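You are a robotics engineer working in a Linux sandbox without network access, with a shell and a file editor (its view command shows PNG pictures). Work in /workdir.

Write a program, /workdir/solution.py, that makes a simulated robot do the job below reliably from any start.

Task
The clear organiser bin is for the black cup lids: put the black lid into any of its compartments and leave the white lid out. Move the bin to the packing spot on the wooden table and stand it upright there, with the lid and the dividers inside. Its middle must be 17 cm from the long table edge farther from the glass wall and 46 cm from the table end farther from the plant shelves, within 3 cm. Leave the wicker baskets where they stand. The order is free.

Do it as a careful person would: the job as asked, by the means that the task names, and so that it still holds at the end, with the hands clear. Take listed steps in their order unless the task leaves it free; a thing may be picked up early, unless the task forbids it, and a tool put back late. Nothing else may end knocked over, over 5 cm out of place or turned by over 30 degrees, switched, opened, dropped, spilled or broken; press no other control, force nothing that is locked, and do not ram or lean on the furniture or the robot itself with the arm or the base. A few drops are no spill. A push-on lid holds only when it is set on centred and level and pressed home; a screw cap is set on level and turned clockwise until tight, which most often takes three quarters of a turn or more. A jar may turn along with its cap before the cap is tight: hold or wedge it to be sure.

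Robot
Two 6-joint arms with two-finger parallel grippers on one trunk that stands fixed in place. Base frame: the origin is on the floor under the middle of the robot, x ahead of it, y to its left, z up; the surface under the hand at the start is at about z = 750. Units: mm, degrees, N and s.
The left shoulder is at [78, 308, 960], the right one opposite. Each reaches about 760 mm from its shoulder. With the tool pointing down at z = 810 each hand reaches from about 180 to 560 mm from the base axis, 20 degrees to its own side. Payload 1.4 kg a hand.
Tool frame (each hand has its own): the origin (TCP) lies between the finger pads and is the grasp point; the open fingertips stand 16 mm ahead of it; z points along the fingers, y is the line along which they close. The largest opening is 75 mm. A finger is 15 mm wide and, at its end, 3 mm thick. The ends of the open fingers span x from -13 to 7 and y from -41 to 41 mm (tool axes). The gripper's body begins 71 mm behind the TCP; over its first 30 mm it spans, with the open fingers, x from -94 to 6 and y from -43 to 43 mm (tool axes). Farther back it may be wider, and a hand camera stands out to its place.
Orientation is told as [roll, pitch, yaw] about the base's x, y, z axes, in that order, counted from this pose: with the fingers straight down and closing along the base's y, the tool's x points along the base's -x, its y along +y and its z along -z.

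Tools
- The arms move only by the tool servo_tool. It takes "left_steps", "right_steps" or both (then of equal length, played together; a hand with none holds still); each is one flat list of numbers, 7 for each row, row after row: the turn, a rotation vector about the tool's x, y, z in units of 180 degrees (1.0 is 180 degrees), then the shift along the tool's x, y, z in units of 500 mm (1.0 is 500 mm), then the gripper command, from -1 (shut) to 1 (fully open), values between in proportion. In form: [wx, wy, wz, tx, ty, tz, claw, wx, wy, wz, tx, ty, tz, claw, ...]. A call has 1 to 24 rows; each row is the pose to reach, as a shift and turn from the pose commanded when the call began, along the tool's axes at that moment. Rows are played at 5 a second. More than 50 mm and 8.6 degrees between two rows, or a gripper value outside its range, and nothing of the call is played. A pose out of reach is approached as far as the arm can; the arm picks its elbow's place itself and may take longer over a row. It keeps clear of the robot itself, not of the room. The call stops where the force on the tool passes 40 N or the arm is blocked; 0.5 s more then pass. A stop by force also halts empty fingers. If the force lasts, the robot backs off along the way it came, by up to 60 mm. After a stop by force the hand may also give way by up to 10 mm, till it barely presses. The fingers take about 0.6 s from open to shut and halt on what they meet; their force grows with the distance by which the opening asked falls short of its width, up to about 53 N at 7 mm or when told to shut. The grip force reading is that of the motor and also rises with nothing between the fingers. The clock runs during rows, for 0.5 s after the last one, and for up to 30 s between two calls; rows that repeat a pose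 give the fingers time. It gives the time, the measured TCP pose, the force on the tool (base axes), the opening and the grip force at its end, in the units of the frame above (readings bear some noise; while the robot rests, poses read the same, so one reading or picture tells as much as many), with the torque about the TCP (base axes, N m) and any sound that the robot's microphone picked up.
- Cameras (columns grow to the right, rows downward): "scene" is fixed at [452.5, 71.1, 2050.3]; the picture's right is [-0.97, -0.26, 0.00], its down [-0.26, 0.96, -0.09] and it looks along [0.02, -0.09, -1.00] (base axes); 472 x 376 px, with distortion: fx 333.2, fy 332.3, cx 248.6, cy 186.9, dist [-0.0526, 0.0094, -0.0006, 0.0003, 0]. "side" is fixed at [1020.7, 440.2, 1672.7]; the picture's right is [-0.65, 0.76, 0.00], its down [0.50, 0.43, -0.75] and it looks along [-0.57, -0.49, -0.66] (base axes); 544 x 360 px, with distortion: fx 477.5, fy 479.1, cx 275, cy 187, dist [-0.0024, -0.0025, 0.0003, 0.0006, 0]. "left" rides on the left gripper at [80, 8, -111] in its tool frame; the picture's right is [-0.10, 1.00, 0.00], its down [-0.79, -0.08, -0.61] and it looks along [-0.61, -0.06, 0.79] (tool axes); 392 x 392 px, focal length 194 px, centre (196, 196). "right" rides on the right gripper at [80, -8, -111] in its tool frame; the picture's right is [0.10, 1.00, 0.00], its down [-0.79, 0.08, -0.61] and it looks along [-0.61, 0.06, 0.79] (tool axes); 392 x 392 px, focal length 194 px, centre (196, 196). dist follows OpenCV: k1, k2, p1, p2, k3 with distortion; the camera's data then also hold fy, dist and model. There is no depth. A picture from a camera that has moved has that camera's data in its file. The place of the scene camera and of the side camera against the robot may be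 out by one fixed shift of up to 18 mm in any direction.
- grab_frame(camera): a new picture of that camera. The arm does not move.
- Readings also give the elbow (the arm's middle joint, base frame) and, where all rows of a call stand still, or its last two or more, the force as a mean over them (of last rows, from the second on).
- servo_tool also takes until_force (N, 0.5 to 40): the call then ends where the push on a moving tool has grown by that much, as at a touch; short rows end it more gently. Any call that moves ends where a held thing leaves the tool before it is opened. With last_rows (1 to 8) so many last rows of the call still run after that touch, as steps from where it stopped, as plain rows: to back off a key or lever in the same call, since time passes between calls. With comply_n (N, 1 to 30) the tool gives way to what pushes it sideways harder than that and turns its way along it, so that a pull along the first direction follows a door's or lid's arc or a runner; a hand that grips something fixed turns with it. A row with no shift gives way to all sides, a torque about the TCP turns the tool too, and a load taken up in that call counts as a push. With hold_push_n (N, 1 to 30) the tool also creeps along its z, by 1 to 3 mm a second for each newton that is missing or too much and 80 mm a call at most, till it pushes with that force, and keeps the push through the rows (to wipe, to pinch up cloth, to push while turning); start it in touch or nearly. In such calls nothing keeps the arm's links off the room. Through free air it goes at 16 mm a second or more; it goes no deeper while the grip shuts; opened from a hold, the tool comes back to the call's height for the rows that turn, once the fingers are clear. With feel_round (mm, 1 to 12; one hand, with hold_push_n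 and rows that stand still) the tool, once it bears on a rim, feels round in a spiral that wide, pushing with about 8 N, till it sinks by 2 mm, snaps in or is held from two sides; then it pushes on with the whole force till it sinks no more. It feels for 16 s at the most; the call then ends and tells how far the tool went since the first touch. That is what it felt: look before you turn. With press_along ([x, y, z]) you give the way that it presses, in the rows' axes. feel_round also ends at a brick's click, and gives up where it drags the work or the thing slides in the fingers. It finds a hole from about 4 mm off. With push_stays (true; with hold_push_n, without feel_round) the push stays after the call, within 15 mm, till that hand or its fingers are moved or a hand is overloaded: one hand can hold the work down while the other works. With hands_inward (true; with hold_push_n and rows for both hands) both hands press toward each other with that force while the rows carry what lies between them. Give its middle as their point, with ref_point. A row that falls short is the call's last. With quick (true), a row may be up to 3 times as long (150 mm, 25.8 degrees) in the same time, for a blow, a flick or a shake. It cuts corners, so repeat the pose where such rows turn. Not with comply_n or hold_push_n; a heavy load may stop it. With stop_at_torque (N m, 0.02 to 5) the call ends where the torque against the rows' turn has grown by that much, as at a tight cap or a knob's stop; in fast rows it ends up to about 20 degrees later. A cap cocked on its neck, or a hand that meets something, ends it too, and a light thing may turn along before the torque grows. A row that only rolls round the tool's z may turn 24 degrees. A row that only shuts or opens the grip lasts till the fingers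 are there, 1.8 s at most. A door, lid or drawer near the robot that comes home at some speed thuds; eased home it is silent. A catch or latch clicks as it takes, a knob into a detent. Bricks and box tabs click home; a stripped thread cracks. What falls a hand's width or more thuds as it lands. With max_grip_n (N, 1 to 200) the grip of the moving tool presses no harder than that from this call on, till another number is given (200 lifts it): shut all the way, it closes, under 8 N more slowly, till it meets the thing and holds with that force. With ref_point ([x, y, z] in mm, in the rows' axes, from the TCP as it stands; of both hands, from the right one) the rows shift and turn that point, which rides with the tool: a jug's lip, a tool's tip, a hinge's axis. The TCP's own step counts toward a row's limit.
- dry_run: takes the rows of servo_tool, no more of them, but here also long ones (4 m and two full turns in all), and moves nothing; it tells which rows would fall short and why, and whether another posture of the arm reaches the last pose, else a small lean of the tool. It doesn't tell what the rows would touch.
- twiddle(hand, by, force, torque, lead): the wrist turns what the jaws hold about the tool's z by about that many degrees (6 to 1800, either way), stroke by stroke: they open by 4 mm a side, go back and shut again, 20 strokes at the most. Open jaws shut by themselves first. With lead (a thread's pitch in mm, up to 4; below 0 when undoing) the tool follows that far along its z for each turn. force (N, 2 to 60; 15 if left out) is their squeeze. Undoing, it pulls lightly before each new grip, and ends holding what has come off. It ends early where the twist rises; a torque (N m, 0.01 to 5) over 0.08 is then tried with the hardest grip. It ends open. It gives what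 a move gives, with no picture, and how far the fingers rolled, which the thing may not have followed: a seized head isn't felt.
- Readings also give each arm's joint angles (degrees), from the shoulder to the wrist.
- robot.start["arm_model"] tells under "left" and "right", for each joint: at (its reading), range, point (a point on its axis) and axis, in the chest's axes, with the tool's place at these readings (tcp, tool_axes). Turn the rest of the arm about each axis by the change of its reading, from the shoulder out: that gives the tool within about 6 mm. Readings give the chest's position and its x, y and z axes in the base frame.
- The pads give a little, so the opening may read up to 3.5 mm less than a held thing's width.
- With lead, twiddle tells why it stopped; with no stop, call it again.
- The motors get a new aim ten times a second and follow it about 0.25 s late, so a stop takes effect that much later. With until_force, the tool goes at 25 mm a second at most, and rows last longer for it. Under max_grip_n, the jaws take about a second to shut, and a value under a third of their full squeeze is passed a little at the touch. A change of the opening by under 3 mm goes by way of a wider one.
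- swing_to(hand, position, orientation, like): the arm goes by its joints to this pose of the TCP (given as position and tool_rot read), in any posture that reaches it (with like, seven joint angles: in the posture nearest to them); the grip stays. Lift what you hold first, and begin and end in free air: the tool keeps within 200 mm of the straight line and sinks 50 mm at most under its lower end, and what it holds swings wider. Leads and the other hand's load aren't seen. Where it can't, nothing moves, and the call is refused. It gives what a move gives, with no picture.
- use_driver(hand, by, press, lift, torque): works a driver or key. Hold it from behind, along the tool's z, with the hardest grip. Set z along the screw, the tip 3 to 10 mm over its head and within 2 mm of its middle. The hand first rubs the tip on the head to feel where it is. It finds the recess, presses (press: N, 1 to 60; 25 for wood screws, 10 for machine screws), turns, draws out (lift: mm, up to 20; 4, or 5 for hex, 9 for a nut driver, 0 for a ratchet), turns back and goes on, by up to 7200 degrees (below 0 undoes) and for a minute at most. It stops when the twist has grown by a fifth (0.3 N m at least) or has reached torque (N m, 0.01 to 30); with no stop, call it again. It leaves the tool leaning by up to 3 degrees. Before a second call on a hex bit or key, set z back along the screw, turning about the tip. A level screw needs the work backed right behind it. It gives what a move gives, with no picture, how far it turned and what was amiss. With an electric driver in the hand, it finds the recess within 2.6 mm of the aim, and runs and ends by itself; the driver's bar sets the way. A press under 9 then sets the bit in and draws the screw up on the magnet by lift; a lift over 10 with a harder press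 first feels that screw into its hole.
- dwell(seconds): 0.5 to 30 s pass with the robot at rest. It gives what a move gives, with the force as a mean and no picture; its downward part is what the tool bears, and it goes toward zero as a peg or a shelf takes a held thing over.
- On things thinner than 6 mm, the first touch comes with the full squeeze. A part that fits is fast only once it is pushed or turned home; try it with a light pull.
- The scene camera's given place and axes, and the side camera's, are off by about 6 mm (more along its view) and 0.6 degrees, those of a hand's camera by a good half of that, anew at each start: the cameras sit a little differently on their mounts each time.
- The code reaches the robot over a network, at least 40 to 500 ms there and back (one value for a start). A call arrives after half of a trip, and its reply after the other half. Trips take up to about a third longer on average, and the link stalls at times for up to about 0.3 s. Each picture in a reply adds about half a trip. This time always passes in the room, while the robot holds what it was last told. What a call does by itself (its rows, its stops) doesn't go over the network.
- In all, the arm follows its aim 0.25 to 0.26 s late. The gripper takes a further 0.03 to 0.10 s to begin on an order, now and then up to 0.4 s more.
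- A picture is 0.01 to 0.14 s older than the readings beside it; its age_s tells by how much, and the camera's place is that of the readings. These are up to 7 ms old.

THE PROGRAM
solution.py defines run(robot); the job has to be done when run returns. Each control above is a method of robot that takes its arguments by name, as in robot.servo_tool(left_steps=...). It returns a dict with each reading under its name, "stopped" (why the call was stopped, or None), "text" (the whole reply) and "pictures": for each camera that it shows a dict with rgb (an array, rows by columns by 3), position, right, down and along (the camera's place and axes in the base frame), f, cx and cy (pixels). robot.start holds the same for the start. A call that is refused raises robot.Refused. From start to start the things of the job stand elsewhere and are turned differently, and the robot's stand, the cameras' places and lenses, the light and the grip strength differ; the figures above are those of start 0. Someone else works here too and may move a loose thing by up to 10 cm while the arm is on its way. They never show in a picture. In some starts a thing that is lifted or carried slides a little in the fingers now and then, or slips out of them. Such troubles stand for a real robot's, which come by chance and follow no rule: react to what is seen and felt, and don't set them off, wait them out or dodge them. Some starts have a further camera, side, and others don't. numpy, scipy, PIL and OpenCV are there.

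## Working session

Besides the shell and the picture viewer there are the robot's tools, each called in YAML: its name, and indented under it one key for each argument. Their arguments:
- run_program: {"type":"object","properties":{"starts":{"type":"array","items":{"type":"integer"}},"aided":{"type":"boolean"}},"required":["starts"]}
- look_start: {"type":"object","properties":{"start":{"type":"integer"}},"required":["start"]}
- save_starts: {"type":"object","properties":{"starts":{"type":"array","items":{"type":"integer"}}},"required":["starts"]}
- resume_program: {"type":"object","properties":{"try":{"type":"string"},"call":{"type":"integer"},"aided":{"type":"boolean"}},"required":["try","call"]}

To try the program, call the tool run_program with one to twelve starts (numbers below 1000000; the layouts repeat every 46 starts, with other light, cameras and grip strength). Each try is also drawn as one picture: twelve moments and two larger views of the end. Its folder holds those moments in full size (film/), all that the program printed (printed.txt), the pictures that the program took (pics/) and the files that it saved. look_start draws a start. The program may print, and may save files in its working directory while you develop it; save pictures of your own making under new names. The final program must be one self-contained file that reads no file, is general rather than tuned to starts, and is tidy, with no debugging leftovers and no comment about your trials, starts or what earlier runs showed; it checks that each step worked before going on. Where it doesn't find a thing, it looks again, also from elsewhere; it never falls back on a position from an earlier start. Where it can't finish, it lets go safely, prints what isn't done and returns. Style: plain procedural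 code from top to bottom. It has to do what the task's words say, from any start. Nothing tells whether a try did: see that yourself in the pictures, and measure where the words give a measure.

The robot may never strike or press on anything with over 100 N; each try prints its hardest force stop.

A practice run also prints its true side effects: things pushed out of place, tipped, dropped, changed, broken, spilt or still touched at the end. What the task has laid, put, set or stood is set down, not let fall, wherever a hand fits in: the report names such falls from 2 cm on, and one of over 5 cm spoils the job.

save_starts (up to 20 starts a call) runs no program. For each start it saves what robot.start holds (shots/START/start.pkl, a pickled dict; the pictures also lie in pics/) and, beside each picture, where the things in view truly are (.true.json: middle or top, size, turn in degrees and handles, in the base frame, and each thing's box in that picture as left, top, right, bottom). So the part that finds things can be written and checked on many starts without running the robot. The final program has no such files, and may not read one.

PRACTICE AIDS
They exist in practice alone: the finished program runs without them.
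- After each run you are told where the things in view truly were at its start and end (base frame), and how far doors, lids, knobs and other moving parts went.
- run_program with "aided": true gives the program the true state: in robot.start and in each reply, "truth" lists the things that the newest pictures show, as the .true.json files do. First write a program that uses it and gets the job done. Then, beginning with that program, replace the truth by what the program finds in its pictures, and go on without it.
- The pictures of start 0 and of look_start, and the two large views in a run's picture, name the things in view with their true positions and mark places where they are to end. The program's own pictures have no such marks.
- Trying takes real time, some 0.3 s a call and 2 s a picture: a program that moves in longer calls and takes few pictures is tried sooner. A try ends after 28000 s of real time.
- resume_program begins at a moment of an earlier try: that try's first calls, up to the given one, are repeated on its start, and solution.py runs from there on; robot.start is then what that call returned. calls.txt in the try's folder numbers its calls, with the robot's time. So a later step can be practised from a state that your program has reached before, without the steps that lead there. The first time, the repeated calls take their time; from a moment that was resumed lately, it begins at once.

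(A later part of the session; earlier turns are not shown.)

View /workdir/v/a.png

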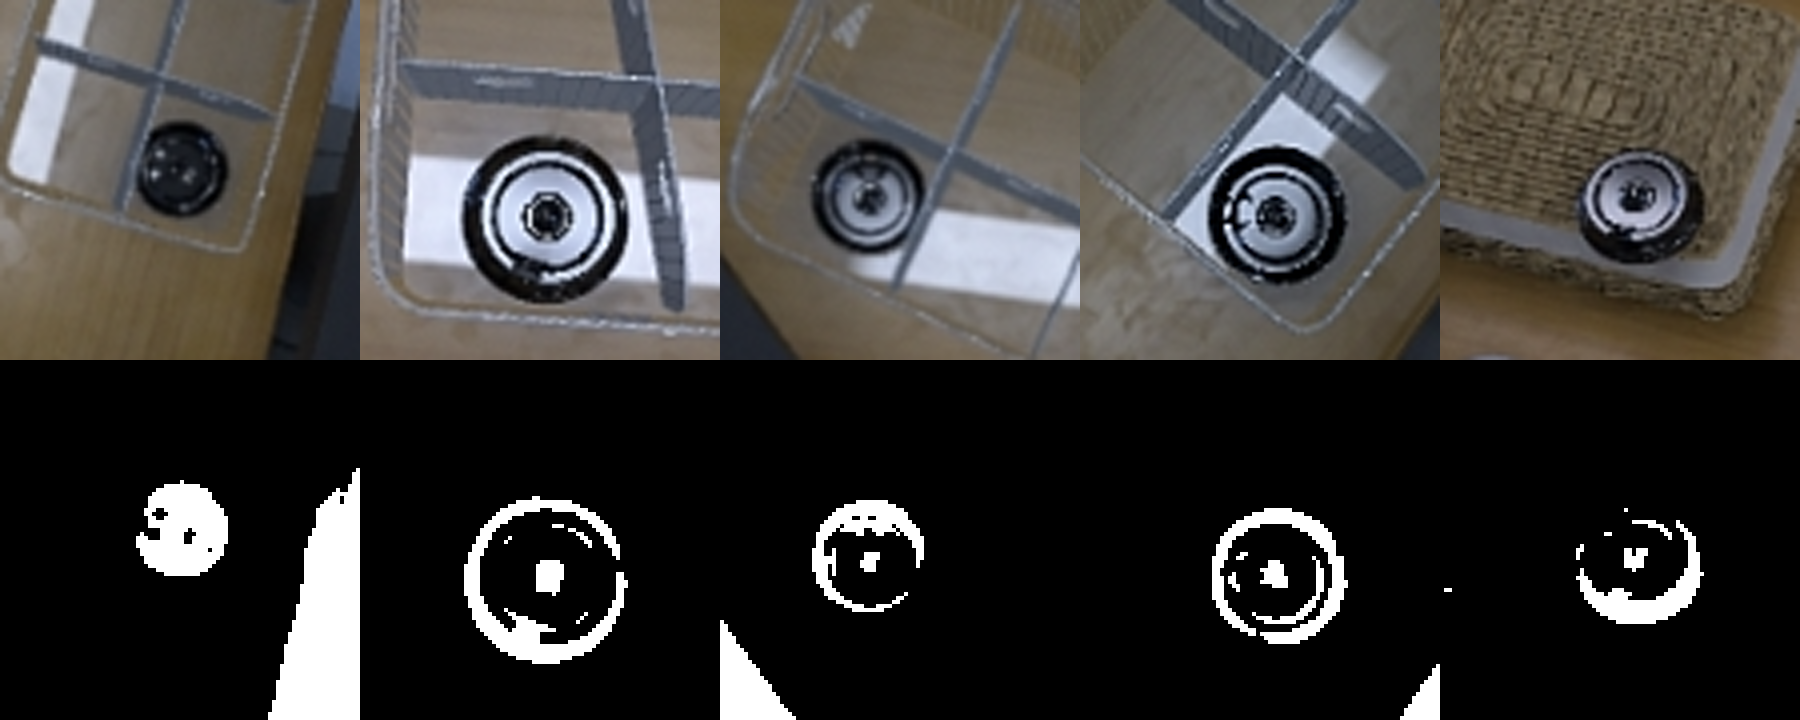

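```bash
cd /workdir && wc -l main.py tail.py && sed -n 1,420p main.py
```

```text
  834 main.py
   48 tail.py
  882 total
"""Stands the organiser bin on the packing spot and puts the black cup lid into it.

The right hand pinches the bin's low front wall and slides the bin over the table. The lid is wider than
the gripper opens, so the left hand pinches it where it overhangs what it lies on.

Lengths are in mm, angles in degrees. A tool pose is a pair (position, axes). The place of a thing is
[x, y, z, tilt about x, tilt about y, yaw]. The table's x runs away from the robot, towards the glass
wall, and its y to the left, towards the plant shelves.
"""
from types import SimpleNamespace

import cv2
import numpy as np
from scipy.spatial.transform import Rotation

TABLE_Z = 750.0
SPOT = (170.0, 460.0, 0.0)          # from the table's near right corner
EDGE_ROUNDING = 5.0                 # the table reaches this far beyond the border seen from above

# The bin's bright edges from the middle of its foot, left half; the low wall is at -x.
BIN_EDGES = [
    [(123.5, 0, 176), (123.5, 167, 176), (115, 188, 176), (94, 196.5, 176), (-48, 196.5, 176), (-69, 196, 169),
     (-93, 194, 146), (-112.5, 189, 116), (-123.5, 172, 74), (-123.5, 0, 74)],
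    [(-5, 0, 131), (-5, 185, 131)],
    [(111, 60, 131), (-41, 60, 131), (-72, 60, 129), (-100, 60, 113), (-118, 60, 85)]]
# Their straight, level stretches: middle, axis along which they run, length.
BIN_BARS = [((123.5, 0, 176), 1, 320), ((-123.5, 0, 74), 1, 340), ((-5, 0, 131), 1, 360),
            ((25, 196.5, 176), 0, 140), ((25, -196.5, 176), 0, 140), ((30, 60, 131), 0, 160), ((30, -60, 131), 0, 160)]
BIN_FLOOR = 4.0

LID_RADIUS = 46.7
LID_HEIGHT = 18.5
LID_PROFILE = [(LID_RADIUS, 0), (45, 8), (38.5, LID_HEIGHT)]
COVER_THICKNESS = 8.0
OVERHANG_DEPTH = 17.0               # how far the lid's middle is to lie behind the cover's edge for the pinch

PLATE_FRONT = 165.0                 # of the plate that carries the arms
FULL_OPENING = 75.0
FINGERTIP = 16.0
# Outlines of the open fingertips as the left hand's camera sees them, in the tool's axes.
FINGER_OUTLINES = [
    [(6, -48.2, -13.1), (6, -44.5, 4.4), (6, -42, 16.3), (6, -38.2, 16.3), (-1, -37.5, 13.6), (-3.2, -37.5, 12.7),
     (-10.3, -37.5, 5.7)],
    [(-15.1, 37.5, 2.6), (-7.3, 37.5, 12.2), (-2.1, 37.5, 16.5), (6, 38.2, 16.3), (6, 41.3, 16.3), (6, 43.7, 2.4),
     (6, 45.9, -8.5), (6, 52.7, -25.1)]]
JOINTS = [0, 1, 3, 4, 5, 6]         # the entries of a joint reading that move
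JOINT_LAG = np.array([0.2, 0.38, 0.37, 0.3, 0.25, 0.22])
TOOL_DOWN = np.diag([-1.0, 1.0, -1.0])
SIDES = {'left': 1, 'right': -1}
VIEW_AXES = ('right', 'down', 'along')


class Setback(Exception):
    """A step did not work; the job goes on from a fresh look."""


# ---------------------------------------------------------------- geometry

def turn(vector):
    return cv2.Rodrigues(np.radians(np.array(vector, float)))[0]


def turn_vector(axes):
    return np.degrees(Rotation.from_matrix(axes).as_rotvec())


def yawed(angle):
    return turn([0, 0, angle])


def tool_axes(azimuth, pitch, roll=0):
    """Axes of a tool that points `pitch` below level. With a roll of 90 one finger is above the other."""
    return yawed(azimuth) @ turn([0, pitch - 90, 0]) @ TOOL_DOWN @ yawed(roll)


def axes_of(place):
    return turn([place[3], place[4], 0]) @ yawed(place[5])


def to_base(place, points):
    return place[:3] + np.asarray(points, float) @ axes_of(place).T


def to_local(place, points):
    return (np.asarray(points, float) - place[:3]) @ axes_of(place)


def pose_at(place, point, azimuth, pitch, roll=0):
    return to_base(place, point), axes_of(place) @ tool_axes(azimuth, pitch, roll)


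def raised(pose, height):
    return pose[0] + [0, 0, height], pose[1]


def backed(pose, distance):
    return pose[0] - distance * pose[1][:, 2], pose[1]


def points_along(lines, step):
    """Evenly spaced points on polylines, and the directions there."""
    points, directions = [], []
    for line in lines:
        for a, b in zip(np.array(line, float), np.array(line[1:], float)):
            length = np.linalg.norm(b - a)
            count = max(1, round(length / step))
            points += [a + (b - a) * (k + 0.5) / count for k in range(count)]
            directions += [(b - a) / length] * count
    return np.array(points), np.array(directions)


# ---------------------------------------------------------------- arms

def connect(robot):
    bot = SimpleNamespace(robot=robot, reading=robot.start, aim={}, opening={}, mount={}, table_yaw=0.0,
                          camera_shift={name: np.zeros(3) for name in ('left', 'right', 'scene')}, finger_match=0.0)
    for hand in SIDES:
        position, axes = bot.aim[hand] = tool_pose(bot, hand)
        bot.opening[hand] = FULL_OPENING
        picture = robot.start['pictures'][hand]
        bot.mount[hand] = dict(picture, position=(picture['position'] - position) @ axes,
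                               **{name: picture[name] @ axes for name in VIEW_AXES})
    return bot


def tool_pose(bot, hand):
    axes = Rotation.from_euler('xyz', bot.reading[hand + '_tool_rot'], degrees=True).as_matrix() @ TOOL_DOWN
    return np.array(bot.reading[hand + '_position'], float), axes


def arm_chain(bot, hand, angles):
    """The tool's pose at these joint angles, and a point on each joint's axis with its direction."""
    model = bot.robot.start['arm_model'][hand]
    axes, origin = np.eye(3), np.array(bot.robot.start['chest position'], float)
    points, directions = [], []
    for angle, joint in zip(angles, JOINTS):
        point, direction = np.array(model['point'][joint]), np.array(model['axis'][joint])
        points.append(axes @ point + origin)
        directions.append(axes @ direction)
        step = turn(direction * (angle - model['at'][joint]))
        origin, axes = origin + axes @ (point - step @ point), axes @ step
    pose = axes @ model['tcp'] + origin, axes @ np.array(model['tool_axes']).T
    return pose, np.array(points), np.array(directions)


def solve_arm(bot, hand, pose):
    """Joint angles for a pose and their least distance from a limit, which is -1 for a pose out of reach."""
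    low, high = np.array(bot.robot.start['arm_model'][hand]['range'])[JOINTS].T
    angles = np.array(bot.reading[hand + '_joint angles'])[JOINTS]
    for _ in range(50):
        (position, axes), points, directions = arm_chain(bot, hand, angles)
        error = np.r_[pose[0] - position, 200 * np.radians(turn_vector(pose[1] @ axes.T))]
        if np.linalg.norm(error) < 0.05:
            return angles, min((angles - low).min(), (high - angles).min())
        jacobian = np.vstack([np.cross(directions, position - points).T, 200 * directions.T])
        step = np.degrees(np.linalg.solve(jacobian.T @ jacobian + 20 * np.eye(6), jacobian.T @ error))
        angles = np.clip(angles + step * min(1, 20 / np.abs(step).max()), low, high)
    return angles, -1


def reachable(bot, hand, poses, margin=4):
    return all(solve_arm(bot, hand, pose)[1] >= margin for pose in poses)


def first_reachable(bot, hand, poses, purpose):
    for pose in poses:
        if reachable(bot, hand, [pose]):
            return pose
    raise Setback(f'the {hand} hand cannot reach {purpose}')


def play(bot, hand, poses, opening=None, **options):
    """Sends one row for each pose, while the fingers go evenly to `opening`."""
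    last = bot.opening[hand] if opening is None else opening
    openings = np.linspace(bot.opening[hand], last, len(poses) + 1)[1:]
    for first in range(0, len(poses), 24):
        position, axes = bot.aim[hand]
        rows = []
        for pose, width in zip(poses[first:first + 24], openings[first:]):
            rows += [*turn_vector(axes.T @ pose[1]) / 180, *(pose[0] - position) @ axes / 500,
                     2 * width / FULL_OPENING - 1]
        bot.reading = bot.robot.servo_tool(**{hand + '_steps': [float(value) for value in rows]}, **options)
        bot.aim[hand], bot.opening[hand] = pose, width
        if bot.reading['stopped']:
            bot.aim[hand] = tool_pose(bot, hand)
            raise Setback(f'the {hand} hand stopped: {bot.reading["stopped"]}')


def straight(start, end, stride):
    rotation = turn_vector(start[1].T @ end[1])
    count = int(max(1, np.ceil(np.linalg.norm(end[0] - start[0]) / stride), np.ceil(np.linalg.norm(rotation) / 7.5)))
    return [(start[0] + (end[0] - start[0]) * k / count, start[1] @ turn(rotation * k / count))
            for k in range(1, count + 1)]


def led(bot, hand, pose):
    """The pose to command so that the joints, which stop short by their friction, come to rest at `pose`."""
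    now, goal = solve_arm(bot, hand, tool_pose(bot, hand))[0], solve_arm(bot, hand, pose)[0]
    plain = arm_chain(bot, hand, goal)[0]
    ahead = arm_chain(bot, hand, goal + JOINT_LAG * np.clip((goal - now) / 0.2, -1, 1))[0]
    return pose[0] + ahead[0] - plain[0], ahead[1] @ plain[1].T @ pose[1]


def move(bot, hand, pose, stride=35, opening=None, **options):
    """Moves the tool along a straight line, by `stride` in each row."""
    if not reachable(bot, hand, [pose], 0):
        raise Setback(f'a pose is out of reach of the {hand} hand')
    play(bot, hand, straight(bot.aim[hand], led(bot, hand, pose), stride), opening, **options)


def swing(bot, hand, pose, opening=None):
    """Moves through free air by turning all joints evenly."""
    start, goal = solve_arm(bot, hand, bot.aim[hand])[0], solve_arm(bot, hand, pose)[0]
    count = 2
    while True:
        poses = [arm_chain(bot, hand, angles)[0] for angles in np.linspace(start, goal, count)]
        if all(len(straight(a, b, 42)) == 1 for a, b in zip(poses, poses[1:])):
            break
        count += 1
    play(bot, hand, straight(bot.aim[hand], poses[0], 42)[:-1] + poses, opening)


def set_fingers(bot, hand, opening, **options):
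    """Opens or shuts the fingers in place and gives the opening that they come to."""
    bot.opening[hand] = opening
    play(bot, hand, [bot.aim[hand]] * 4, **options)
    return bot.reading[hand + '_opening']


def rise(bot, hand, height=1000.0):
    """Lifts the hand straight up, leaning the tool outwards where the wrist needs it."""
    position, axes = tool_pose(bot, hand)
    if position[2] < height - 20:
        outwards = position - arm_chain(bot, hand, np.zeros(6))[1][0]
        hinge = np.array([outwards[1], -outwards[0], 0]) / np.hypot(*outwards[:2])
        poses = [(np.r_[position[:2], height], turn(hinge * lean) @ axes) for lean in (0, 10, 20, 30, -10, -20, -30)]
        move(bot, hand, first_reachable(bot, hand, poses, 'a place above the things'), 25)


def park(bot, hand):
    """Brings the hand up and to its own side, out of the scene camera's way."""
    azimuth = bot.table_yaw + 75 * SIDES[hand]
    shoulder = arm_chain(bot, hand, np.zeros(6))[1][0]
    pose = np.r_[shoulder[:2], 1020] + yawed(azimuth) @ [300, 0, 0], tool_axes(azimuth, 75)
    if np.linalg.norm(pose[0] - tool_pose(bot, hand)[0]) > 30:
        rise(bot, hand)
        swing(bot, hand, pose, FULL_OPENING)


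# ---------------------------------------------------------------- pictures

def project(picture, points):
    offset = np.asarray(points, float) - picture['position']
    depth = offset @ picture['along']
    depth = np.where(depth > 1, depth, np.nan)
    x, y = offset @ picture['right'] / depth, offset @ picture['down'] / depth
    if 'dist' in picture:
        k1, k2, p1, p2, k3 = picture['dist']
        r2 = x * x + y * y
        radial = 1 + r2 * (k1 + r2 * (k2 + r2 * k3))
        x, y = (x * radial + 2 * p1 * x * y + p2 * (r2 + 2 * x * x),
                y * radial + 2 * p2 * x * y + p1 * (r2 + 2 * y * y))
    return np.stack([picture['cx'] + picture['f'] * x, picture['cy'] + picture.get('fy', picture['f']) * y], -1)


def on_level(picture, pixels, z):
    """Where the rays of these pixels meet the height z."""
    matrix = np.array([[picture['f'], 0, picture['cx']], [0, picture.get('fy', picture['f']), picture['cy']], [0, 0, 1]])
    flat = cv2.undistortPoints(np.float64(pixels).reshape(-1, 1, 2), matrix, np.float64(picture.get('dist', [0] * 5)))
    rays = flat[:, :, 0] * picture['right'] + flat[:, :, 1] * picture['down'] + picture['along']
    return picture['position'] + rays * (z - picture['position'][2]) / np.minimum(rays[:, 2:], -1e-3)


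def hand_mask(mount, opening):
    """The pixels of a hand's camera that the gripper itself covers."""
    finger = np.array([(7, 0, 17), (7, 5, 17), (-4, 0, 17), (-16, 0, 3), (-50, 0, -55), (7, 0, -72), (7, 29, -62),
                       (7, 29, -72)]) + [0, opening / 2, 0]
    body = [(x, y, z) for x in (7, -94) for y in (-52, 52) for z in (-66, -130)]
    mask = np.zeros(mount['rgb'].shape[:2], np.uint8)
    for part in (finger, finger * [1, -1, 1], body):
        cv2.fillConvexPoly(mask, cv2.convexHull(np.int32(project(mount, part))), 1)
    return cv2.dilate(mask, np.ones((7, 7))) > 0


def look(bot, camera):
    """A new picture, with the camera's place corrected and with `hidden` marking what the gripper covers."""
    picture = bot.robot.grab_frame(camera=camera)['pictures'][camera]
    if camera == 'scene':
        return dict(picture, position=picture['position'] + bot.camera_shift[camera],
                    hidden=np.zeros(picture['rgb'].shape[:2], bool))
    if camera == 'left' and bot.opening[camera] == FULL_OPENING:
        calibrate_on_fingers(bot, picture)
    mount = dict(bot.mount[camera], position=bot.mount[camera]['position'] + bot.camera_shift[camera])
    return dict(picture, position=picture['position'] + tool_pose(bot, camera)[1] @ bot.camera_shift[camera],
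                hidden=hand_mask(mount, bot.reading[camera + '_opening']))


def shade(picture, channel):
    """The logarithm of one colour, so that contrasts do not depend on the light; NaN where hidden."""
    image = np.log(cv2.GaussianBlur(picture['rgb'][..., channel].astype(np.float32), (0, 0), 0.7) + 25)
    return np.where(picture.get('hidden', False), np.float32(np.nan), image)


def sample(image, pixels):
    table = np.nan_to_num(pixels, nan=-99).astype(np.float32).reshape(-1, pixels.shape[-2], 2)
    values = cv2.remap(image, table, None, cv2.INTER_LINEAR, borderMode=cv2.BORDER_CONSTANT, borderValue=np.nan)
    return values.reshape(pixels.shape[:-1])


def across(directions):
    return directions[..., ::-1] * [1, -1] / np.linalg.norm(directions, axis=-1, keepdims=True)


def fit_outline(outline, response, guess, spread, reaches, least):
    """Moves a model onto the edges of a picture.

    outline(values) gives the model's pixels and their normals, response(pixels, normals) tells how much the
    picture looks like the edge there, and `spread` how far each value may be from its guess. Gives the values,
    and for each point whether it lies on an edge and whether it is in view.
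    """
    guess = np.array(guess, float)
    values, stiffness = guess.copy(), 1 / np.square(spread)
    for reach in reaches:
        pixels, normals = outline(values)
        offsets = np.arange(-reach, reach + 0.01, 0.25)
        strength = response(pixels[:, None] + offsets[:, None] * normals[:, None], normals[:, None])
        in_view = np.isfinite(strength[:, len(offsets) // 2])
        strength = np.nan_to_num(strength) * (1 - 0.3 * (offsets / reach) ** 2)
        found, gaps = in_view & (strength.max(1) > least), offsets[strength.argmax(1)]
        jacobian = np.nan_to_num([np.sum((outline(values + step)[0] - pixels) * normals, 1) / 0.01
                                  for step in 0.01 * np.eye(len(values))]).T
        change = np.zeros(len(values))
        for sharpness in range(1, 7):
            weights = found / (1 + ((gaps - jacobian @ change) / max(0.5, reach / sharpness)) ** 2) ** 2 / 1.5
            change = np.linalg.solve(jacobian.T @ (weights[:, None] * jacobian) + np.diag(stiffness),
                                     jacobian.T @ (weights * gaps) + stiffness * (guess - values))
        values = values + change
    return values, found & (np.abs(gaps - jacobian @ change) < 1.2), in_view


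def brightening(image):
    return lambda pixels, normals: sample(image, pixels + normals) - sample(image, pixels - normals)


def calibrate_on_fingers(bot, picture):
    """Finds where the left camera sits against its open fingertips, and keeps the clearest measurement."""
    points, directions = points_along(FINGER_OUTLINES, 1.5)

    def outline(shift):
        pixels = project(bot.mount['left'], points - shift)
        return pixels, across(project(bot.mount['left'], points - shift + directions) - pixels)

    shift, matched, _ = fit_outline(outline, brightening(shade(picture, 0)), [0, 0, 0], [5, 5, 6], (12, 8, 4, 2, 2), 0.12)
    if matched.mean() > max(bot.finger_match, 0.6):
        bot.camera_shift['left'], bot.finger_match = shift, matched.mean()


# ---------------------------------------------------------------- finding the table

def table_border(picture):
    """Points round the table top as far as it is seen, and for each whether it is more than the picture's frame."""
    rgb = cv2.GaussianBlur(picture['rgb'].astype(np.float32), (0, 0), 1)
    warmth = rgb[..., 0] - rgb[..., 2]
    level = np.percentile(warmth, 92)
    wood = (warmth > max(0.25 * level, 8)) & (rgb[..., 0] > 0.5 * np.median(rgb[warmth >= level, 0]))
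    wood = cv2.morphologyEx(np.uint8(wood), cv2.MORPH_OPEN, np.ones((3, 3)))
    patches = [contour[:, 0] for contour in cv2.findContours(wood, cv2.RETR_EXTERNAL, cv2.CHAIN_APPROX_NONE)[0]
               if cv2.contourArea(contour) > 900]
    if not patches:
        raise Setback('the table is not in view')
    pixels = np.vstack(patches)
    inside = np.all((pixels > 2) & (pixels < np.array(wood.shape[::-1]) - 3), 1)
    return on_level(picture, pixels, TABLE_Z), inside


def outermost_edge(points, real, azimuth):
    """The side of a border that faces away from `azimuth`: its points and the length over which it is seen."""
    depth, along = (points @ yawed(azimuth)).T[:2]
    on_edge = real & (depth < np.percentile(depth, 1) + 18)
    return points[on_edge], 20 * len(set(along[on_edge] // 20))


def find_near_edge(picture):
    """The yaw of the table and the distance of its near edge from the robot."""
    points, real = table_border(picture)
    yaw = max(np.arange(-60, 60.5, 0.5), key=lambda azimuth: len(outermost_edge(points, real, azimuth)[0]))
    edge, length = outermost_edge(points, real, yaw)
    if length < 250:
        raise Setback('the near edge of the table is not in view')
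    depth, along = (edge @ yawed(yaw)).T[:2]
    yaw -= np.degrees(np.polyfit(along, depth, 1)[0])
    return yaw, np.median(edge @ yawed(yaw)[:, 0]) - EDGE_ROUNDING


def find_right_end(picture, yaw, near):
    """Where the right end of the table lies along the table's y, or None."""
    points, real = table_border(picture)
    nearby = np.abs(points @ yawed(yaw)[:, 0] - near - 300) < 350
    if not nearby.any():
        return None
    edge, length = outermost_edge(points[nearby], real[nearby], yaw + 90)
    return np.median(edge @ yawed(yaw)[:, 1]) - EDGE_ROUNDING if length >= 160 else None


# ---------------------------------------------------------------- finding the bin

def search_bin(picture, around, reach, yaws):
    """The place within `reach` where the bin's straight edges best match the bright lines of the picture."""
    image, step, rim = shade(picture, 2), 4, 50
    ticks = step * np.arange(-reach // step - rim, reach // step + rim + 1)
    grid = np.stack(np.meshgrid(ticks, ticks, [0], indexing='ij'), -1)[:, :, 0]
    best, place = -np.inf, None
    for yaw in yaws:
        centre, score = np.r_[around[:5], around[5] + yaw], 0
        for middle, axis, length in BIN_BARS:
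            view = sample(image, project(picture, to_base(centre, grid + middle)))
            line = view - (np.roll(view, 2, 1 - axis) + np.roll(view, -2, 1 - axis)) / 2
            line = cv2.blur(np.clip(np.nan_to_num(line), -0.15, 0.15), np.roll([1, length // step], axis))
            score = score + cv2.dilate(line, np.ones((3, 3)))[rim:-rim, rim:-rim] * np.sqrt(length)
        score = cv2.blur(score, (3, 3))
```

```bash
cd /workdir && sed -n 420,1000p main.py
```

```text
        score = cv2.blur(score, (3, 3))
        if score.max() > best:
            offset = grid[rim:-rim, rim:-rim].reshape(-1, 3)[score.argmax()]
            best, place = score.max(), np.r_[to_base(centre, offset), centre[3:]]
    return place


def fit_bin(picture, guess, spread):
    """The bin's place near `guess`, or None. `spread` is the doubt in height and in tilt."""
    image = shade(picture, 2)
    points, directions = points_along(BIN_EDGES + [np.array(line) * [1, -1, 1] for line in BIN_EDGES], 10)
    distances = np.linalg.norm(to_base(guess, points) - picture['position'], axis=1)
    widths = np.maximum(2, 4.5 * picture['f'] / distances)[:, None, None]

    def outline(place):
        pixels = project(picture, to_base(place, points))
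        return pixels, across(project(picture, to_base(place, points + directions)) - pixels)

    def bright_line(pixels, normals):
        a, b = sample(image, pixels - widths * normals), sample(image, pixels + widths * normals)
        return sample(image, pixels) - 0.75 * np.maximum(a, b) - 0.25 * np.minimum(a, b)

    place, matched, in_view = fit_outline(outline, bright_line, guess, [30, 30, spread[0], spread[1], spread[1], 5],
                                          (12, 9, 6, 4, 3, 2, 2), 0.03)
    lengthwise = np.abs(directions[:, 1]) > 0.7
    clear = all(matched[part].sum() > max(10, 0.5 * in_view[part].sum()) for part in (lengthwise, ~lengthwise))
    return place if clear else None


def find_bin(picture, around, reach, turned, spread):
    """The bin's place within `reach` and `turned` degrees of `around`, or None."""
    return fit_bin(picture, search_bin(picture, around, reach, np.arange(-turned, turned + 1, 4)), spread)


def bin_from_scene(bot, around, reach=130, turned=12):
    return find_bin(look(bot, 'scene'), np.r_[around[:2], TABLE_Z, 0, 0, around[5]], reach, turned, (4, 0.3))


def bin_from_hand(bot, hand, around):
    """The bin's place as this arm's readings have it, their errors included."""
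    place = find_bin(look(bot, hand), around, 60, 12, (15, 4))
    if place is None:
        raise Setback(f'the {hand} hand does not see the bin')
    return place


def follow_bin(picture, box):
    """The bin's place from a closer picture of the same hand."""
    now = fit_bin(picture, box, (10, 2))
    if now is None or np.linalg.norm(now[:3] - box[:3]) > 25:
        raise Setback('the bin is not where it was')
    return now


# ---------------------------------------------------------------- finding the lid

def lid_silhouette(picture, place):
    """Pixels round the lid with their outward normals."""
    angles = np.linspace(0, 2 * np.pi, 72, endpoint=False)
    rings = [np.c_[radius * np.cos(angles), radius * np.sin(angles), z + 0 * angles] for radius, z in LID_PROFILE]
    pixels = project(picture, to_base(place, rings))
    normals = across(np.roll(pixels[1], -1, 0) - np.roll(pixels[1], 1, 0))
    normals *= np.sign(np.sum(normals * (pixels[1] - pixels[1].mean(0))))
    return pixels[np.sum(pixels * normals, -1).argmax(0), np.arange(len(angles))], normals


def lid_shade(picture):
    """A picture in which the black lid is dark, with its small glints removed."""
    red = cv2.morphologyEx(picture['rgb'][..., 0], cv2.MORPH_OPEN, np.ones((3, 3)))
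    return shade(dict(picture, rgb=red[..., None]), 0)


def fit_lid(picture, guess, spread):
    """The lid's place near `guess`, or None."""
    place, matched, in_view = fit_outline(lambda values: lid_silhouette(picture, values), brightening(lid_shade(picture)),
                                          guess, [*spread, spread[-1], 0.01], (16, 12, 8, 5, 3, 2, 2), 0.1)
    return place if matched.sum() > max(16, 0.45 * in_view.sum()) else None


def find_lid(picture, table, heights):
    """The middle of the black lid's foot, from the best dark round patch on the table, or None."""
    rgb = cv2.GaussianBlur(picture['rgb'].astype(np.float32), (0, 0), 0.7)
    warmth = rgb[..., 0] - rgb[..., 2]
    wood = np.median(rgb[warmth >= np.percentile(warmth, 90), 0])
    dark = (rgb[..., 0] < 0.45 * wood) & (warmth < 0.08 * wood) & ~picture['hidden']
    dark = cv2.morphologyEx(np.uint8(dark), cv2.MORPH_CLOSE, np.ones((3, 3)))
    dark = cv2.morphologyEx(dark, cv2.MORPH_OPEN, np.ones((5, 5)))
    best, lid = 0.45, None
    for contour in cv2.findContours(dark, cv2.RETR_EXTERNAL, cv2.CHAIN_APPROX_NONE)[0]:
        hull = cv2.convexHull(contour)[:, 0]
        for z in heights:
            points = np.float32(on_level(picture, hull, z + LID_HEIGHT / 3)[:, :2])
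            middle, radius = cv2.minEnclosingCircle(points)
            x, y, _ = to_local(table, [*middle, z])
            if -30 < x < 820 and -30 < y < 1400 and abs(radius / LID_RADIUS - 1) < 0.18:
                score = cv2.contourArea(points) / (np.pi * radius ** 2) - 3 * abs(radius / LID_RADIUS - 1)
                if score > best:
                    best, lid = score, np.array([*middle, z, 0, 0, table[5]])
    return lid


def find_cover_edge(picture, lid):
    """How far the lid's middle lies behind the near edge of the basket's cover, and that edge's yaw; or None.

    The edge juts out a little over the upper border of the basket's white lining.
    """
    whiteness = shade(picture, 2) - 0.7 * shade(picture, 0)
    depths = np.arange(-20.0, 200)
    grid = np.stack(np.meshgrid(-depths, np.arange(-200, 201, 5), [-COVER_THICKNESS], indexing='ij'), -1)[:, :, 0]
    beside_lid = np.linalg.norm(grid, axis=2) > LID_RADIUS + 12
    best, edge = 1.5, None
    for yaw in lid[5] + np.arange(-12, 12.5, 1):
        view = np.where(beside_lid, sample(whiteness, project(picture, to_base(np.r_[lid[:5], yaw], grid))), np.nan)
        score = np.clip(np.nan_to_num(view[4:] - view[:-4]), -0.4, 0.4).sum(1)
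        score = np.convolve(score, [0.25, 0.5, 0.25], 'same')
        if score.max() > best:
            best, edge = score.max(), (depths[2 + score.argmax()] + 3, yaw)
    return edge


# ---------------------------------------------------------------- the table and the bin

def survey(bot):
    """Clears the view and gives the place of the table's near right corner."""
    for hand in SIDES:
        rise(bot, hand)
    bot.table_yaw, near = find_near_edge(look(bot, 'scene'))
    for hand in SIDES:
        park(bot, hand)
    middle = np.r_[yawed(bot.table_yaw) @ [near + 350, -200, TABLE_Z], 0, 0, bot.table_yaw]
    box = find_bin(look(bot, 'scene'), middle, 450, 24, (10, 0.3))
    if box is None:
        raise Setback('the bin is not in view')
    bot.camera_shift['scene'] = bot.camera_shift['scene'] + [0, 0, TABLE_Z - box[2]]
    box[2] = TABLE_Z
    picture = look(bot, 'scene')
    yaw, near = find_near_edge(picture)
    end = find_right_end(picture, yaw, near)
    if end is None:
        end = right_end_from_hand(bot, box, yaw, near)
    return np.r_[yawed(yaw) @ [near, end, TABLE_Z], 0, 0, yaw]


def right_end_from_hand(bot, box, yaw, near):
    """Looks at the table's end together with the bin, whose known place corrects that of the hand's camera."""
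    shoulder = arm_chain(bot, 'right', np.zeros(6))[1][0]
    for aside in (200, 300, 100):
        heading = to_base(box, [0, -aside, 0]) - shoulder
        azimuth = np.degrees(np.arctan2(heading[1], heading[0]))
        position = np.r_[shoulder[:2], 1100] + yawed(azimuth) @ [250, 0, 0]
        swing(bot, 'right', first_reachable(bot, 'right', [(position, tool_axes(azimuth, pitch)) for pitch in (68, 62, 56)],
                                            'a view of the table'), 0)
        picture = look(bot, 'right')
        seen = find_bin(picture, box, 80, 8, (15, 4))
        if seen is not None:
            correction = axes_of(box) @ axes_of(seen).T
            end = find_right_end(dict(picture, position=to_base(box, to_local(seen, picture['position'])),
                                      **{name: correction @ picture[name] for name in VIEW_AXES}), yaw, near)
            if end is not None:
                return end
    raise Setback('the end of the table is not in view')


def wall_grasp(box, roll, height=0, pitch=85):
    return pose_at(box, [-122, 0, 60 + height], 0, pitch, roll)


def clear_of_robot(spot, shift):
    """The spot, turned as far as needed for the bin to stay clear of the robot's plate, which may overhang the table."""
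    spot = spot.copy()
    corners = np.array([(-124, 172, 0), (-120, 184, 0), (-112, 190, 0)])
    while abs(spot[5]) > 2 and to_base(spot, corners * [1, np.sign(spot[5]), 1])[:, 0].min() + shift < PLATE_FRONT + 15:
        spot[5] -= np.sign(spot[5])
    return spot


def slide_bin(bot, box, spot):
    """Pinches the bin's low wall with the right hand and slides the bin to the spot."""
    def margin(roll):
        poses = [wall_grasp(place, roll, height) for place in (box, clear_of_robot(spot, 0)) for height in (0, 70)]
        return min(solve_arm(bot, 'right', pose)[1] for pose in poses)

    roll = max((90, -90), key=margin)
    views = [wall_grasp(box, roll, 170, pitch) for pitch in (75, 65, 55)]
    swing(bot, 'right', first_reachable(bot, 'right', views, 'the bin'), 60)
    seen = bin_from_hand(bot, 'right', box)
    move(bot, 'right', wall_grasp(seen, roll, 70))
    seen = follow_bin(look(bot, 'right'), seen)
    spot = clear_of_robot(spot, seen[0] - box[0])
    move(bot, 'right', wall_grasp(seen, roll), 15)
    if not 1 < set_fingers(bot, 'right', 0) < 9:
        raise Setback("the fingers missed the bin's wall")
    for attempt in range(4):
        now = bin_from_scene(bot, box)
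        if now is None and attempt > 0:
            break
        box = box if now is None else now
        if np.linalg.norm(box[:2] - spot[:2]) < 5:
            break
        position, axes = bot.aim['right'] if attempt else tool_pose(bot, 'right')
        rotation = yawed(0 if attempt else spot[5] - box[5])
        goal = np.r_[spot[:2], 0] + rotation @ (position - np.r_[box[:2], 0]), rotation @ axes
        if not reachable(bot, 'right', [goal], 0):
            raise Setback('the right hand cannot follow the bin to its spot')
        play(bot, 'right', straight(bot.aim['right'], goal, 15))
        if bot.reading['right_opening'] < 1:
            raise Setback('the bin slipped out of the fingers')
        box = spot
    let_go_of_bin(bot)


def let_go_of_bin(bot):
    play(bot, 'right', straight(bot.aim['right'], tool_pose(bot, 'right'), 10))
    set_fingers(bot, 'right', 40)
    move(bot, 'right', backed(tool_pose(bot, 'right'), 60), 20)


# ---------------------------------------------------------------- the lid

def inspect_lid(bot, table, lid):
    """Looks at the lid from above with the left hand.

    Gives its place, turned as the cover's edge in front of it, and how far its middle lies behind that edge.
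    """
    views = [backed(pose_at(lid, [0, 0, 0], azimuth, pitch, 90), distance)
             for pitch, distance in ((60, 160), (50, 170), (70, 150), (40, 180)) for azimuth in (0, 20, 40)]
    swing(bot, 'left', first_reachable(bot, 'left', views, 'a view of the lid'), FULL_OPENING)
    picture = look(bot, 'left')
    lid = find_lid(picture, table, lid[2] + np.arange(-60, 61, 10))
    if lid is not None:
        lid = fit_lid(picture, lid, (20, 20, 20, 3))
    if lid is None:
        raise Setback('the left hand does not see the black lid')
    edge = find_cover_edge(picture, lid)
    if edge is None:
        raise Setback("the left hand does not see the basket's edge")
    return np.r_[lid[:5], edge[1]], edge[0]


def follow_lid(bot, lid, spread=(8, 8, 8, 1.5)):
    """The lid's place from a new picture of the left hand."""
    now = fit_lid(look(bot, 'left'), lid, spread)
    if now is None or np.linalg.norm(now[:2] - lid[:2]) > 16:
        raise Setback('the lid is not where it was')
    return now


def hook_pose(lid, pitch, slack=0.0, height=0.0):
    """The shut hand's pose when it reaches over the lid, with its fingertips `slack` behind it."""
    axes = tool_axes(0, pitch, 90)
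    tip = [LID_PROFILE[-1][0] + 9 / np.tan(np.radians(pitch - 10)) + slack, 0, 11 + height]
    return pose_at(lid, tip - FINGERTIP * axes[:, 2] + 2 * axes[:, 0], 0, pitch, 90)


def drag_lid(bot, lid, behind_edge):
    """Hooks the fingertips behind the lid and draws it forward till it overhangs the cover's edge."""
    for pitch in (50, 45, 40, 35):
        if reachable(bot, 'left', [hook_pose(lid, pitch, slack, height) for slack, height in
                                   ((-20, 45), (8, 16), (8, 0), (OVERHANG_DEPTH - behind_edge, 0))]):
            break
    else:
        raise Setback('the left hand cannot reach behind the lid')
    swing(bot, 'left', hook_pose(lid, pitch, -20, 45), 0)
    lid = follow_lid(bot, lid)
    goal = to_base(lid, [OVERHANG_DEPTH - behind_edge, 0, 0])
    for height in (16, 0):
        move(bot, 'left', hook_pose(lid, pitch, 7, height), 8)
        lid = follow_lid(bot, lid, (6, 6, 3, 1))
    for _ in range(10):
        rest = -to_local(lid, goal)[0]
        slack = (to_local(lid, tool_pose(bot, 'left')[0]) - to_local(lid, hook_pose(lid, pitch)[0]))[0]
        if rest < 3 or slack < -22:
            break
        stroke = min(25, rest)
        move(bot, 'left', hook_pose(lid, pitch, slack - stroke), 6)
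        lid = follow_lid(bot, np.r_[to_base(lid, [min(0, 3 + max(0, slack) - stroke), 0, 0]), lid[3:]], (10, 8, 3, 1))
    move(bot, 'left', raised(tool_pose(bot, 'left'), 45), 12)
    return lid


def pinch_pose(lid, grip, back=0.0, below=5.0, tipped=0.0, opening=FULL_OPENING):
    """The hand's pose with its lower finger under the lid's overhang, or `back` from there.

    With `tipped` the finger has raised the lid's rim by that angle, and has slid a little farther under it.
    """
    axes, heading, up = tool_axes(grip.azimuth, grip.pitch, 90), yawed(grip.azimuth)[:, 0], np.array([0, 0, 1.0])
    pitch, angle = np.radians([grip.pitch, tipped])
    depth = LID_RADIUS - grip.inset * heading[0]
    tip = np.array([-grip.inset, 0, 0]) - back * heading - (depth * np.tan(pitch) + below) * up
    tip += 2 * LID_RADIUS * ((1 - np.cos(angle)) * heading + np.sin(angle) * up) + 6 * (angle / pitch) ** 3 * axes[:, 2]
    upwards = np.sin(pitch) * heading + np.cos(pitch) * up
    return pose_at(lid, tip - FINGERTIP * axes[:, 2] + opening / 2 * upwards - axes[:, 0], grip.azimuth, grip.pitch, 90)


def choose_grip(bot, lid, behind_edge):
    for azimuth, pitch in [(0, 20), (0, 25), (15, 25), (30, 25), (0, 35), (15, 35), (30, 35), (45, 25), (45, 35), (60, 25)]:
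        grip = SimpleNamespace(azimuth=azimuth, pitch=pitch, inset=behind_edge + 7 + 8 * np.sin(np.radians(azimuth)))
        poses = [pinch_pose(lid, grip), pinch_pose(lid, grip, 42), raised(pinch_pose(lid, grip, 42), 70)]
        if reachable(bot, 'left', poses):
            return grip
    raise Setback('the left hand cannot reach under the lid')


def pinch_lid(bot, lid, behind_edge):
    """Brings the lower finger under the overhang, tips the lid up till it lies on that finger, and shuts the hand."""
    grip = choose_grip(bot, lid, behind_edge)
    swing(bot, 'left', raised(pinch_pose(lid, grip, 42), 70))
    for back, stride in ((42, 20), (14, 8), (0, 4)):
        lid = follow_lid(bot, lid)
        move(bot, 'left', pinch_pose(lid, grip, back), stride)
    lid = follow_lid(bot, lid)
    arc = [pinch_pose(lid, grip, 0, 0, share * (grip.pitch - 2), FULL_OPENING - share * (FULL_OPENING - 28))
           for share in np.arange(1, 11) / 10]
    play(bot, 'left', [led(bot, 'left', pose) for pose in arc], 28)
    set_fingers(bot, 'left', 0, max_grip_n=30)
    check_lid_held(bot)
    move(bot, 'left', raised(tool_pose(bot, 'left'), 40), 12)


def pick_up_lid(bot, table, lid):
    for _ in range(4):
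        lid, behind_edge = inspect_lid(bot, table, lid)
        if behind_edge < OVERHANG_DEPTH + 6:
            return pinch_lid(bot, lid, behind_edge)
        lid = drag_lid(bot, lid, behind_edge)
    raise Setback('the lid does not come to the edge')


def check_lid_held(bot):
    if not 10 < bot.reading['left_opening'] < 26:
        raise Setback('the lid is not in the fingers')


def held_lid_middle(bot):
    """Where the middle of the held lid is in the tool's axes."""
    check_lid_held(bot)
    picture = look(bot, 'left')
    image = lid_shade(picture)
    position, axes = tool_pose(bot, 'left')
    angles = np.linspace(0, 2 * np.pi, 48, endpoint=False)
    ring = np.c_[np.cos(angles), 0 * angles, np.sin(angles)]
    best, middle = -np.inf, None
    for x in np.arange(-34, 35, 2):
        for z in np.arange(20, 62, 2):
            pixels = project(picture, position + ([x, -5, z] + LID_RADIUS * ring) @ axes.T)
            ends = pixels[[pixels[:, 1].argmin(), pixels[:, 1].argmax()]]
            outward = np.array([[0, -1], [0, 1]])[:, None] * np.array([1, 2, 3, 4])[:, None]
            score = np.nansum(sample(image, ends[:, None] + outward) - sample(image, ends[:, None] - outward))
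            if score > best:
                best, middle = score, np.array([x, 0, z])
    return middle


def release_pose(box, middle, compartment, azimuth, pitch):
    """The tool's pose at which the lid stands on its lower edge in a front compartment."""
    axes = tool_axes(azimuth, pitch, 90)
    foot = np.array([-62, compartment, BIN_FLOOR + 2]) + 34 * yawed(azimuth)[:, 0]
    point = foot - axes @ (middle + [0, -LID_HEIGHT / 2, LID_RADIUS])
    return pose_at(box, point, azimuth, pitch, 90)


def put_lid_in_bin(bot, box):
    """Carries the lid over the bin, stands it in a compartment and lets it lie down."""
    middle = held_lid_middle(bot)
    for compartment, azimuth in [(c, a) for a in (0, -15, -30) for c in (119, 0, -119)]:
        pose = release_pose(box, middle, compartment, azimuth, 60)
        if reachable(bot, 'left', [pose, raised(pose, 100), raised(pose, 195)], 6):
            break
    else:
        raise Setback('the left hand cannot reach into the bin')
    rise(bot, 'left', 1020)
    swing(bot, 'left', raised(pose, 195))
    check_lid_held(bot)
    seen = bin_from_hand(bot, 'left', box)
    move(bot, 'left', raised(release_pose(seen, middle, compartment, azimuth, 60), 95), 25)
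    middle = held_lid_middle(bot)
    seen = follow_bin(look(bot, 'left'), seen)
    move(bot, 'left', raised(release_pose(seen, middle, compartment, azimuth, 60), 15), 15)
    move(bot, 'left', release_pose(seen, middle, compartment, azimuth, 60), 5)
    set_fingers(bot, 'left', 34)
    move(bot, 'left', backed(tool_pose(bot, 'left'), 36), 5)
    move(bot, 'left', raised(backed(tool_pose(bot, 'left'), 20), 50), 20)


# ---------------------------------------------------------------- the job

def run(robot):
    bot = connect(robot)
    calibrate_on_fingers(bot, robot.start['pictures']['left'])
    table = survey(bot)
    spot = np.r_[to_base(table, SPOT), table[3:]]
    for _ in range(7):
        try:
            for hand in SIDES:
                park(bot, hand)
            picture = look(bot, 'scene')
            box = find_bin(picture, np.r_[to_base(table, [300, 420, 0]), table[3:]], 380, 24, (4, 0.3))
            lid = find_lid(picture, table, TABLE_Z + np.arange(0, 121, 10))
            if box is None:
                raise Setback('the bin is not in view')
            if np.linalg.norm(box[:2] - spot[:2]) > 12:
                slide_bin(bot, box, spot)
                continue
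            if lid is None:
                raise Setback('the black lid is not in view')
            if np.all(np.abs(to_local(box, lid[:3])[:2]) < [115, 185]):
                print('Done: the bin stands on its spot with the black lid in it.')
                return
            pick_up_lid(bot, table, lid)
            put_lid_in_bin(bot, box)
        except Setback as setback:
            print('Setback:', setback)
            if bot.opening['right'] == 0:
                let_go_of_bin(bot)
    print('Not done.')
```

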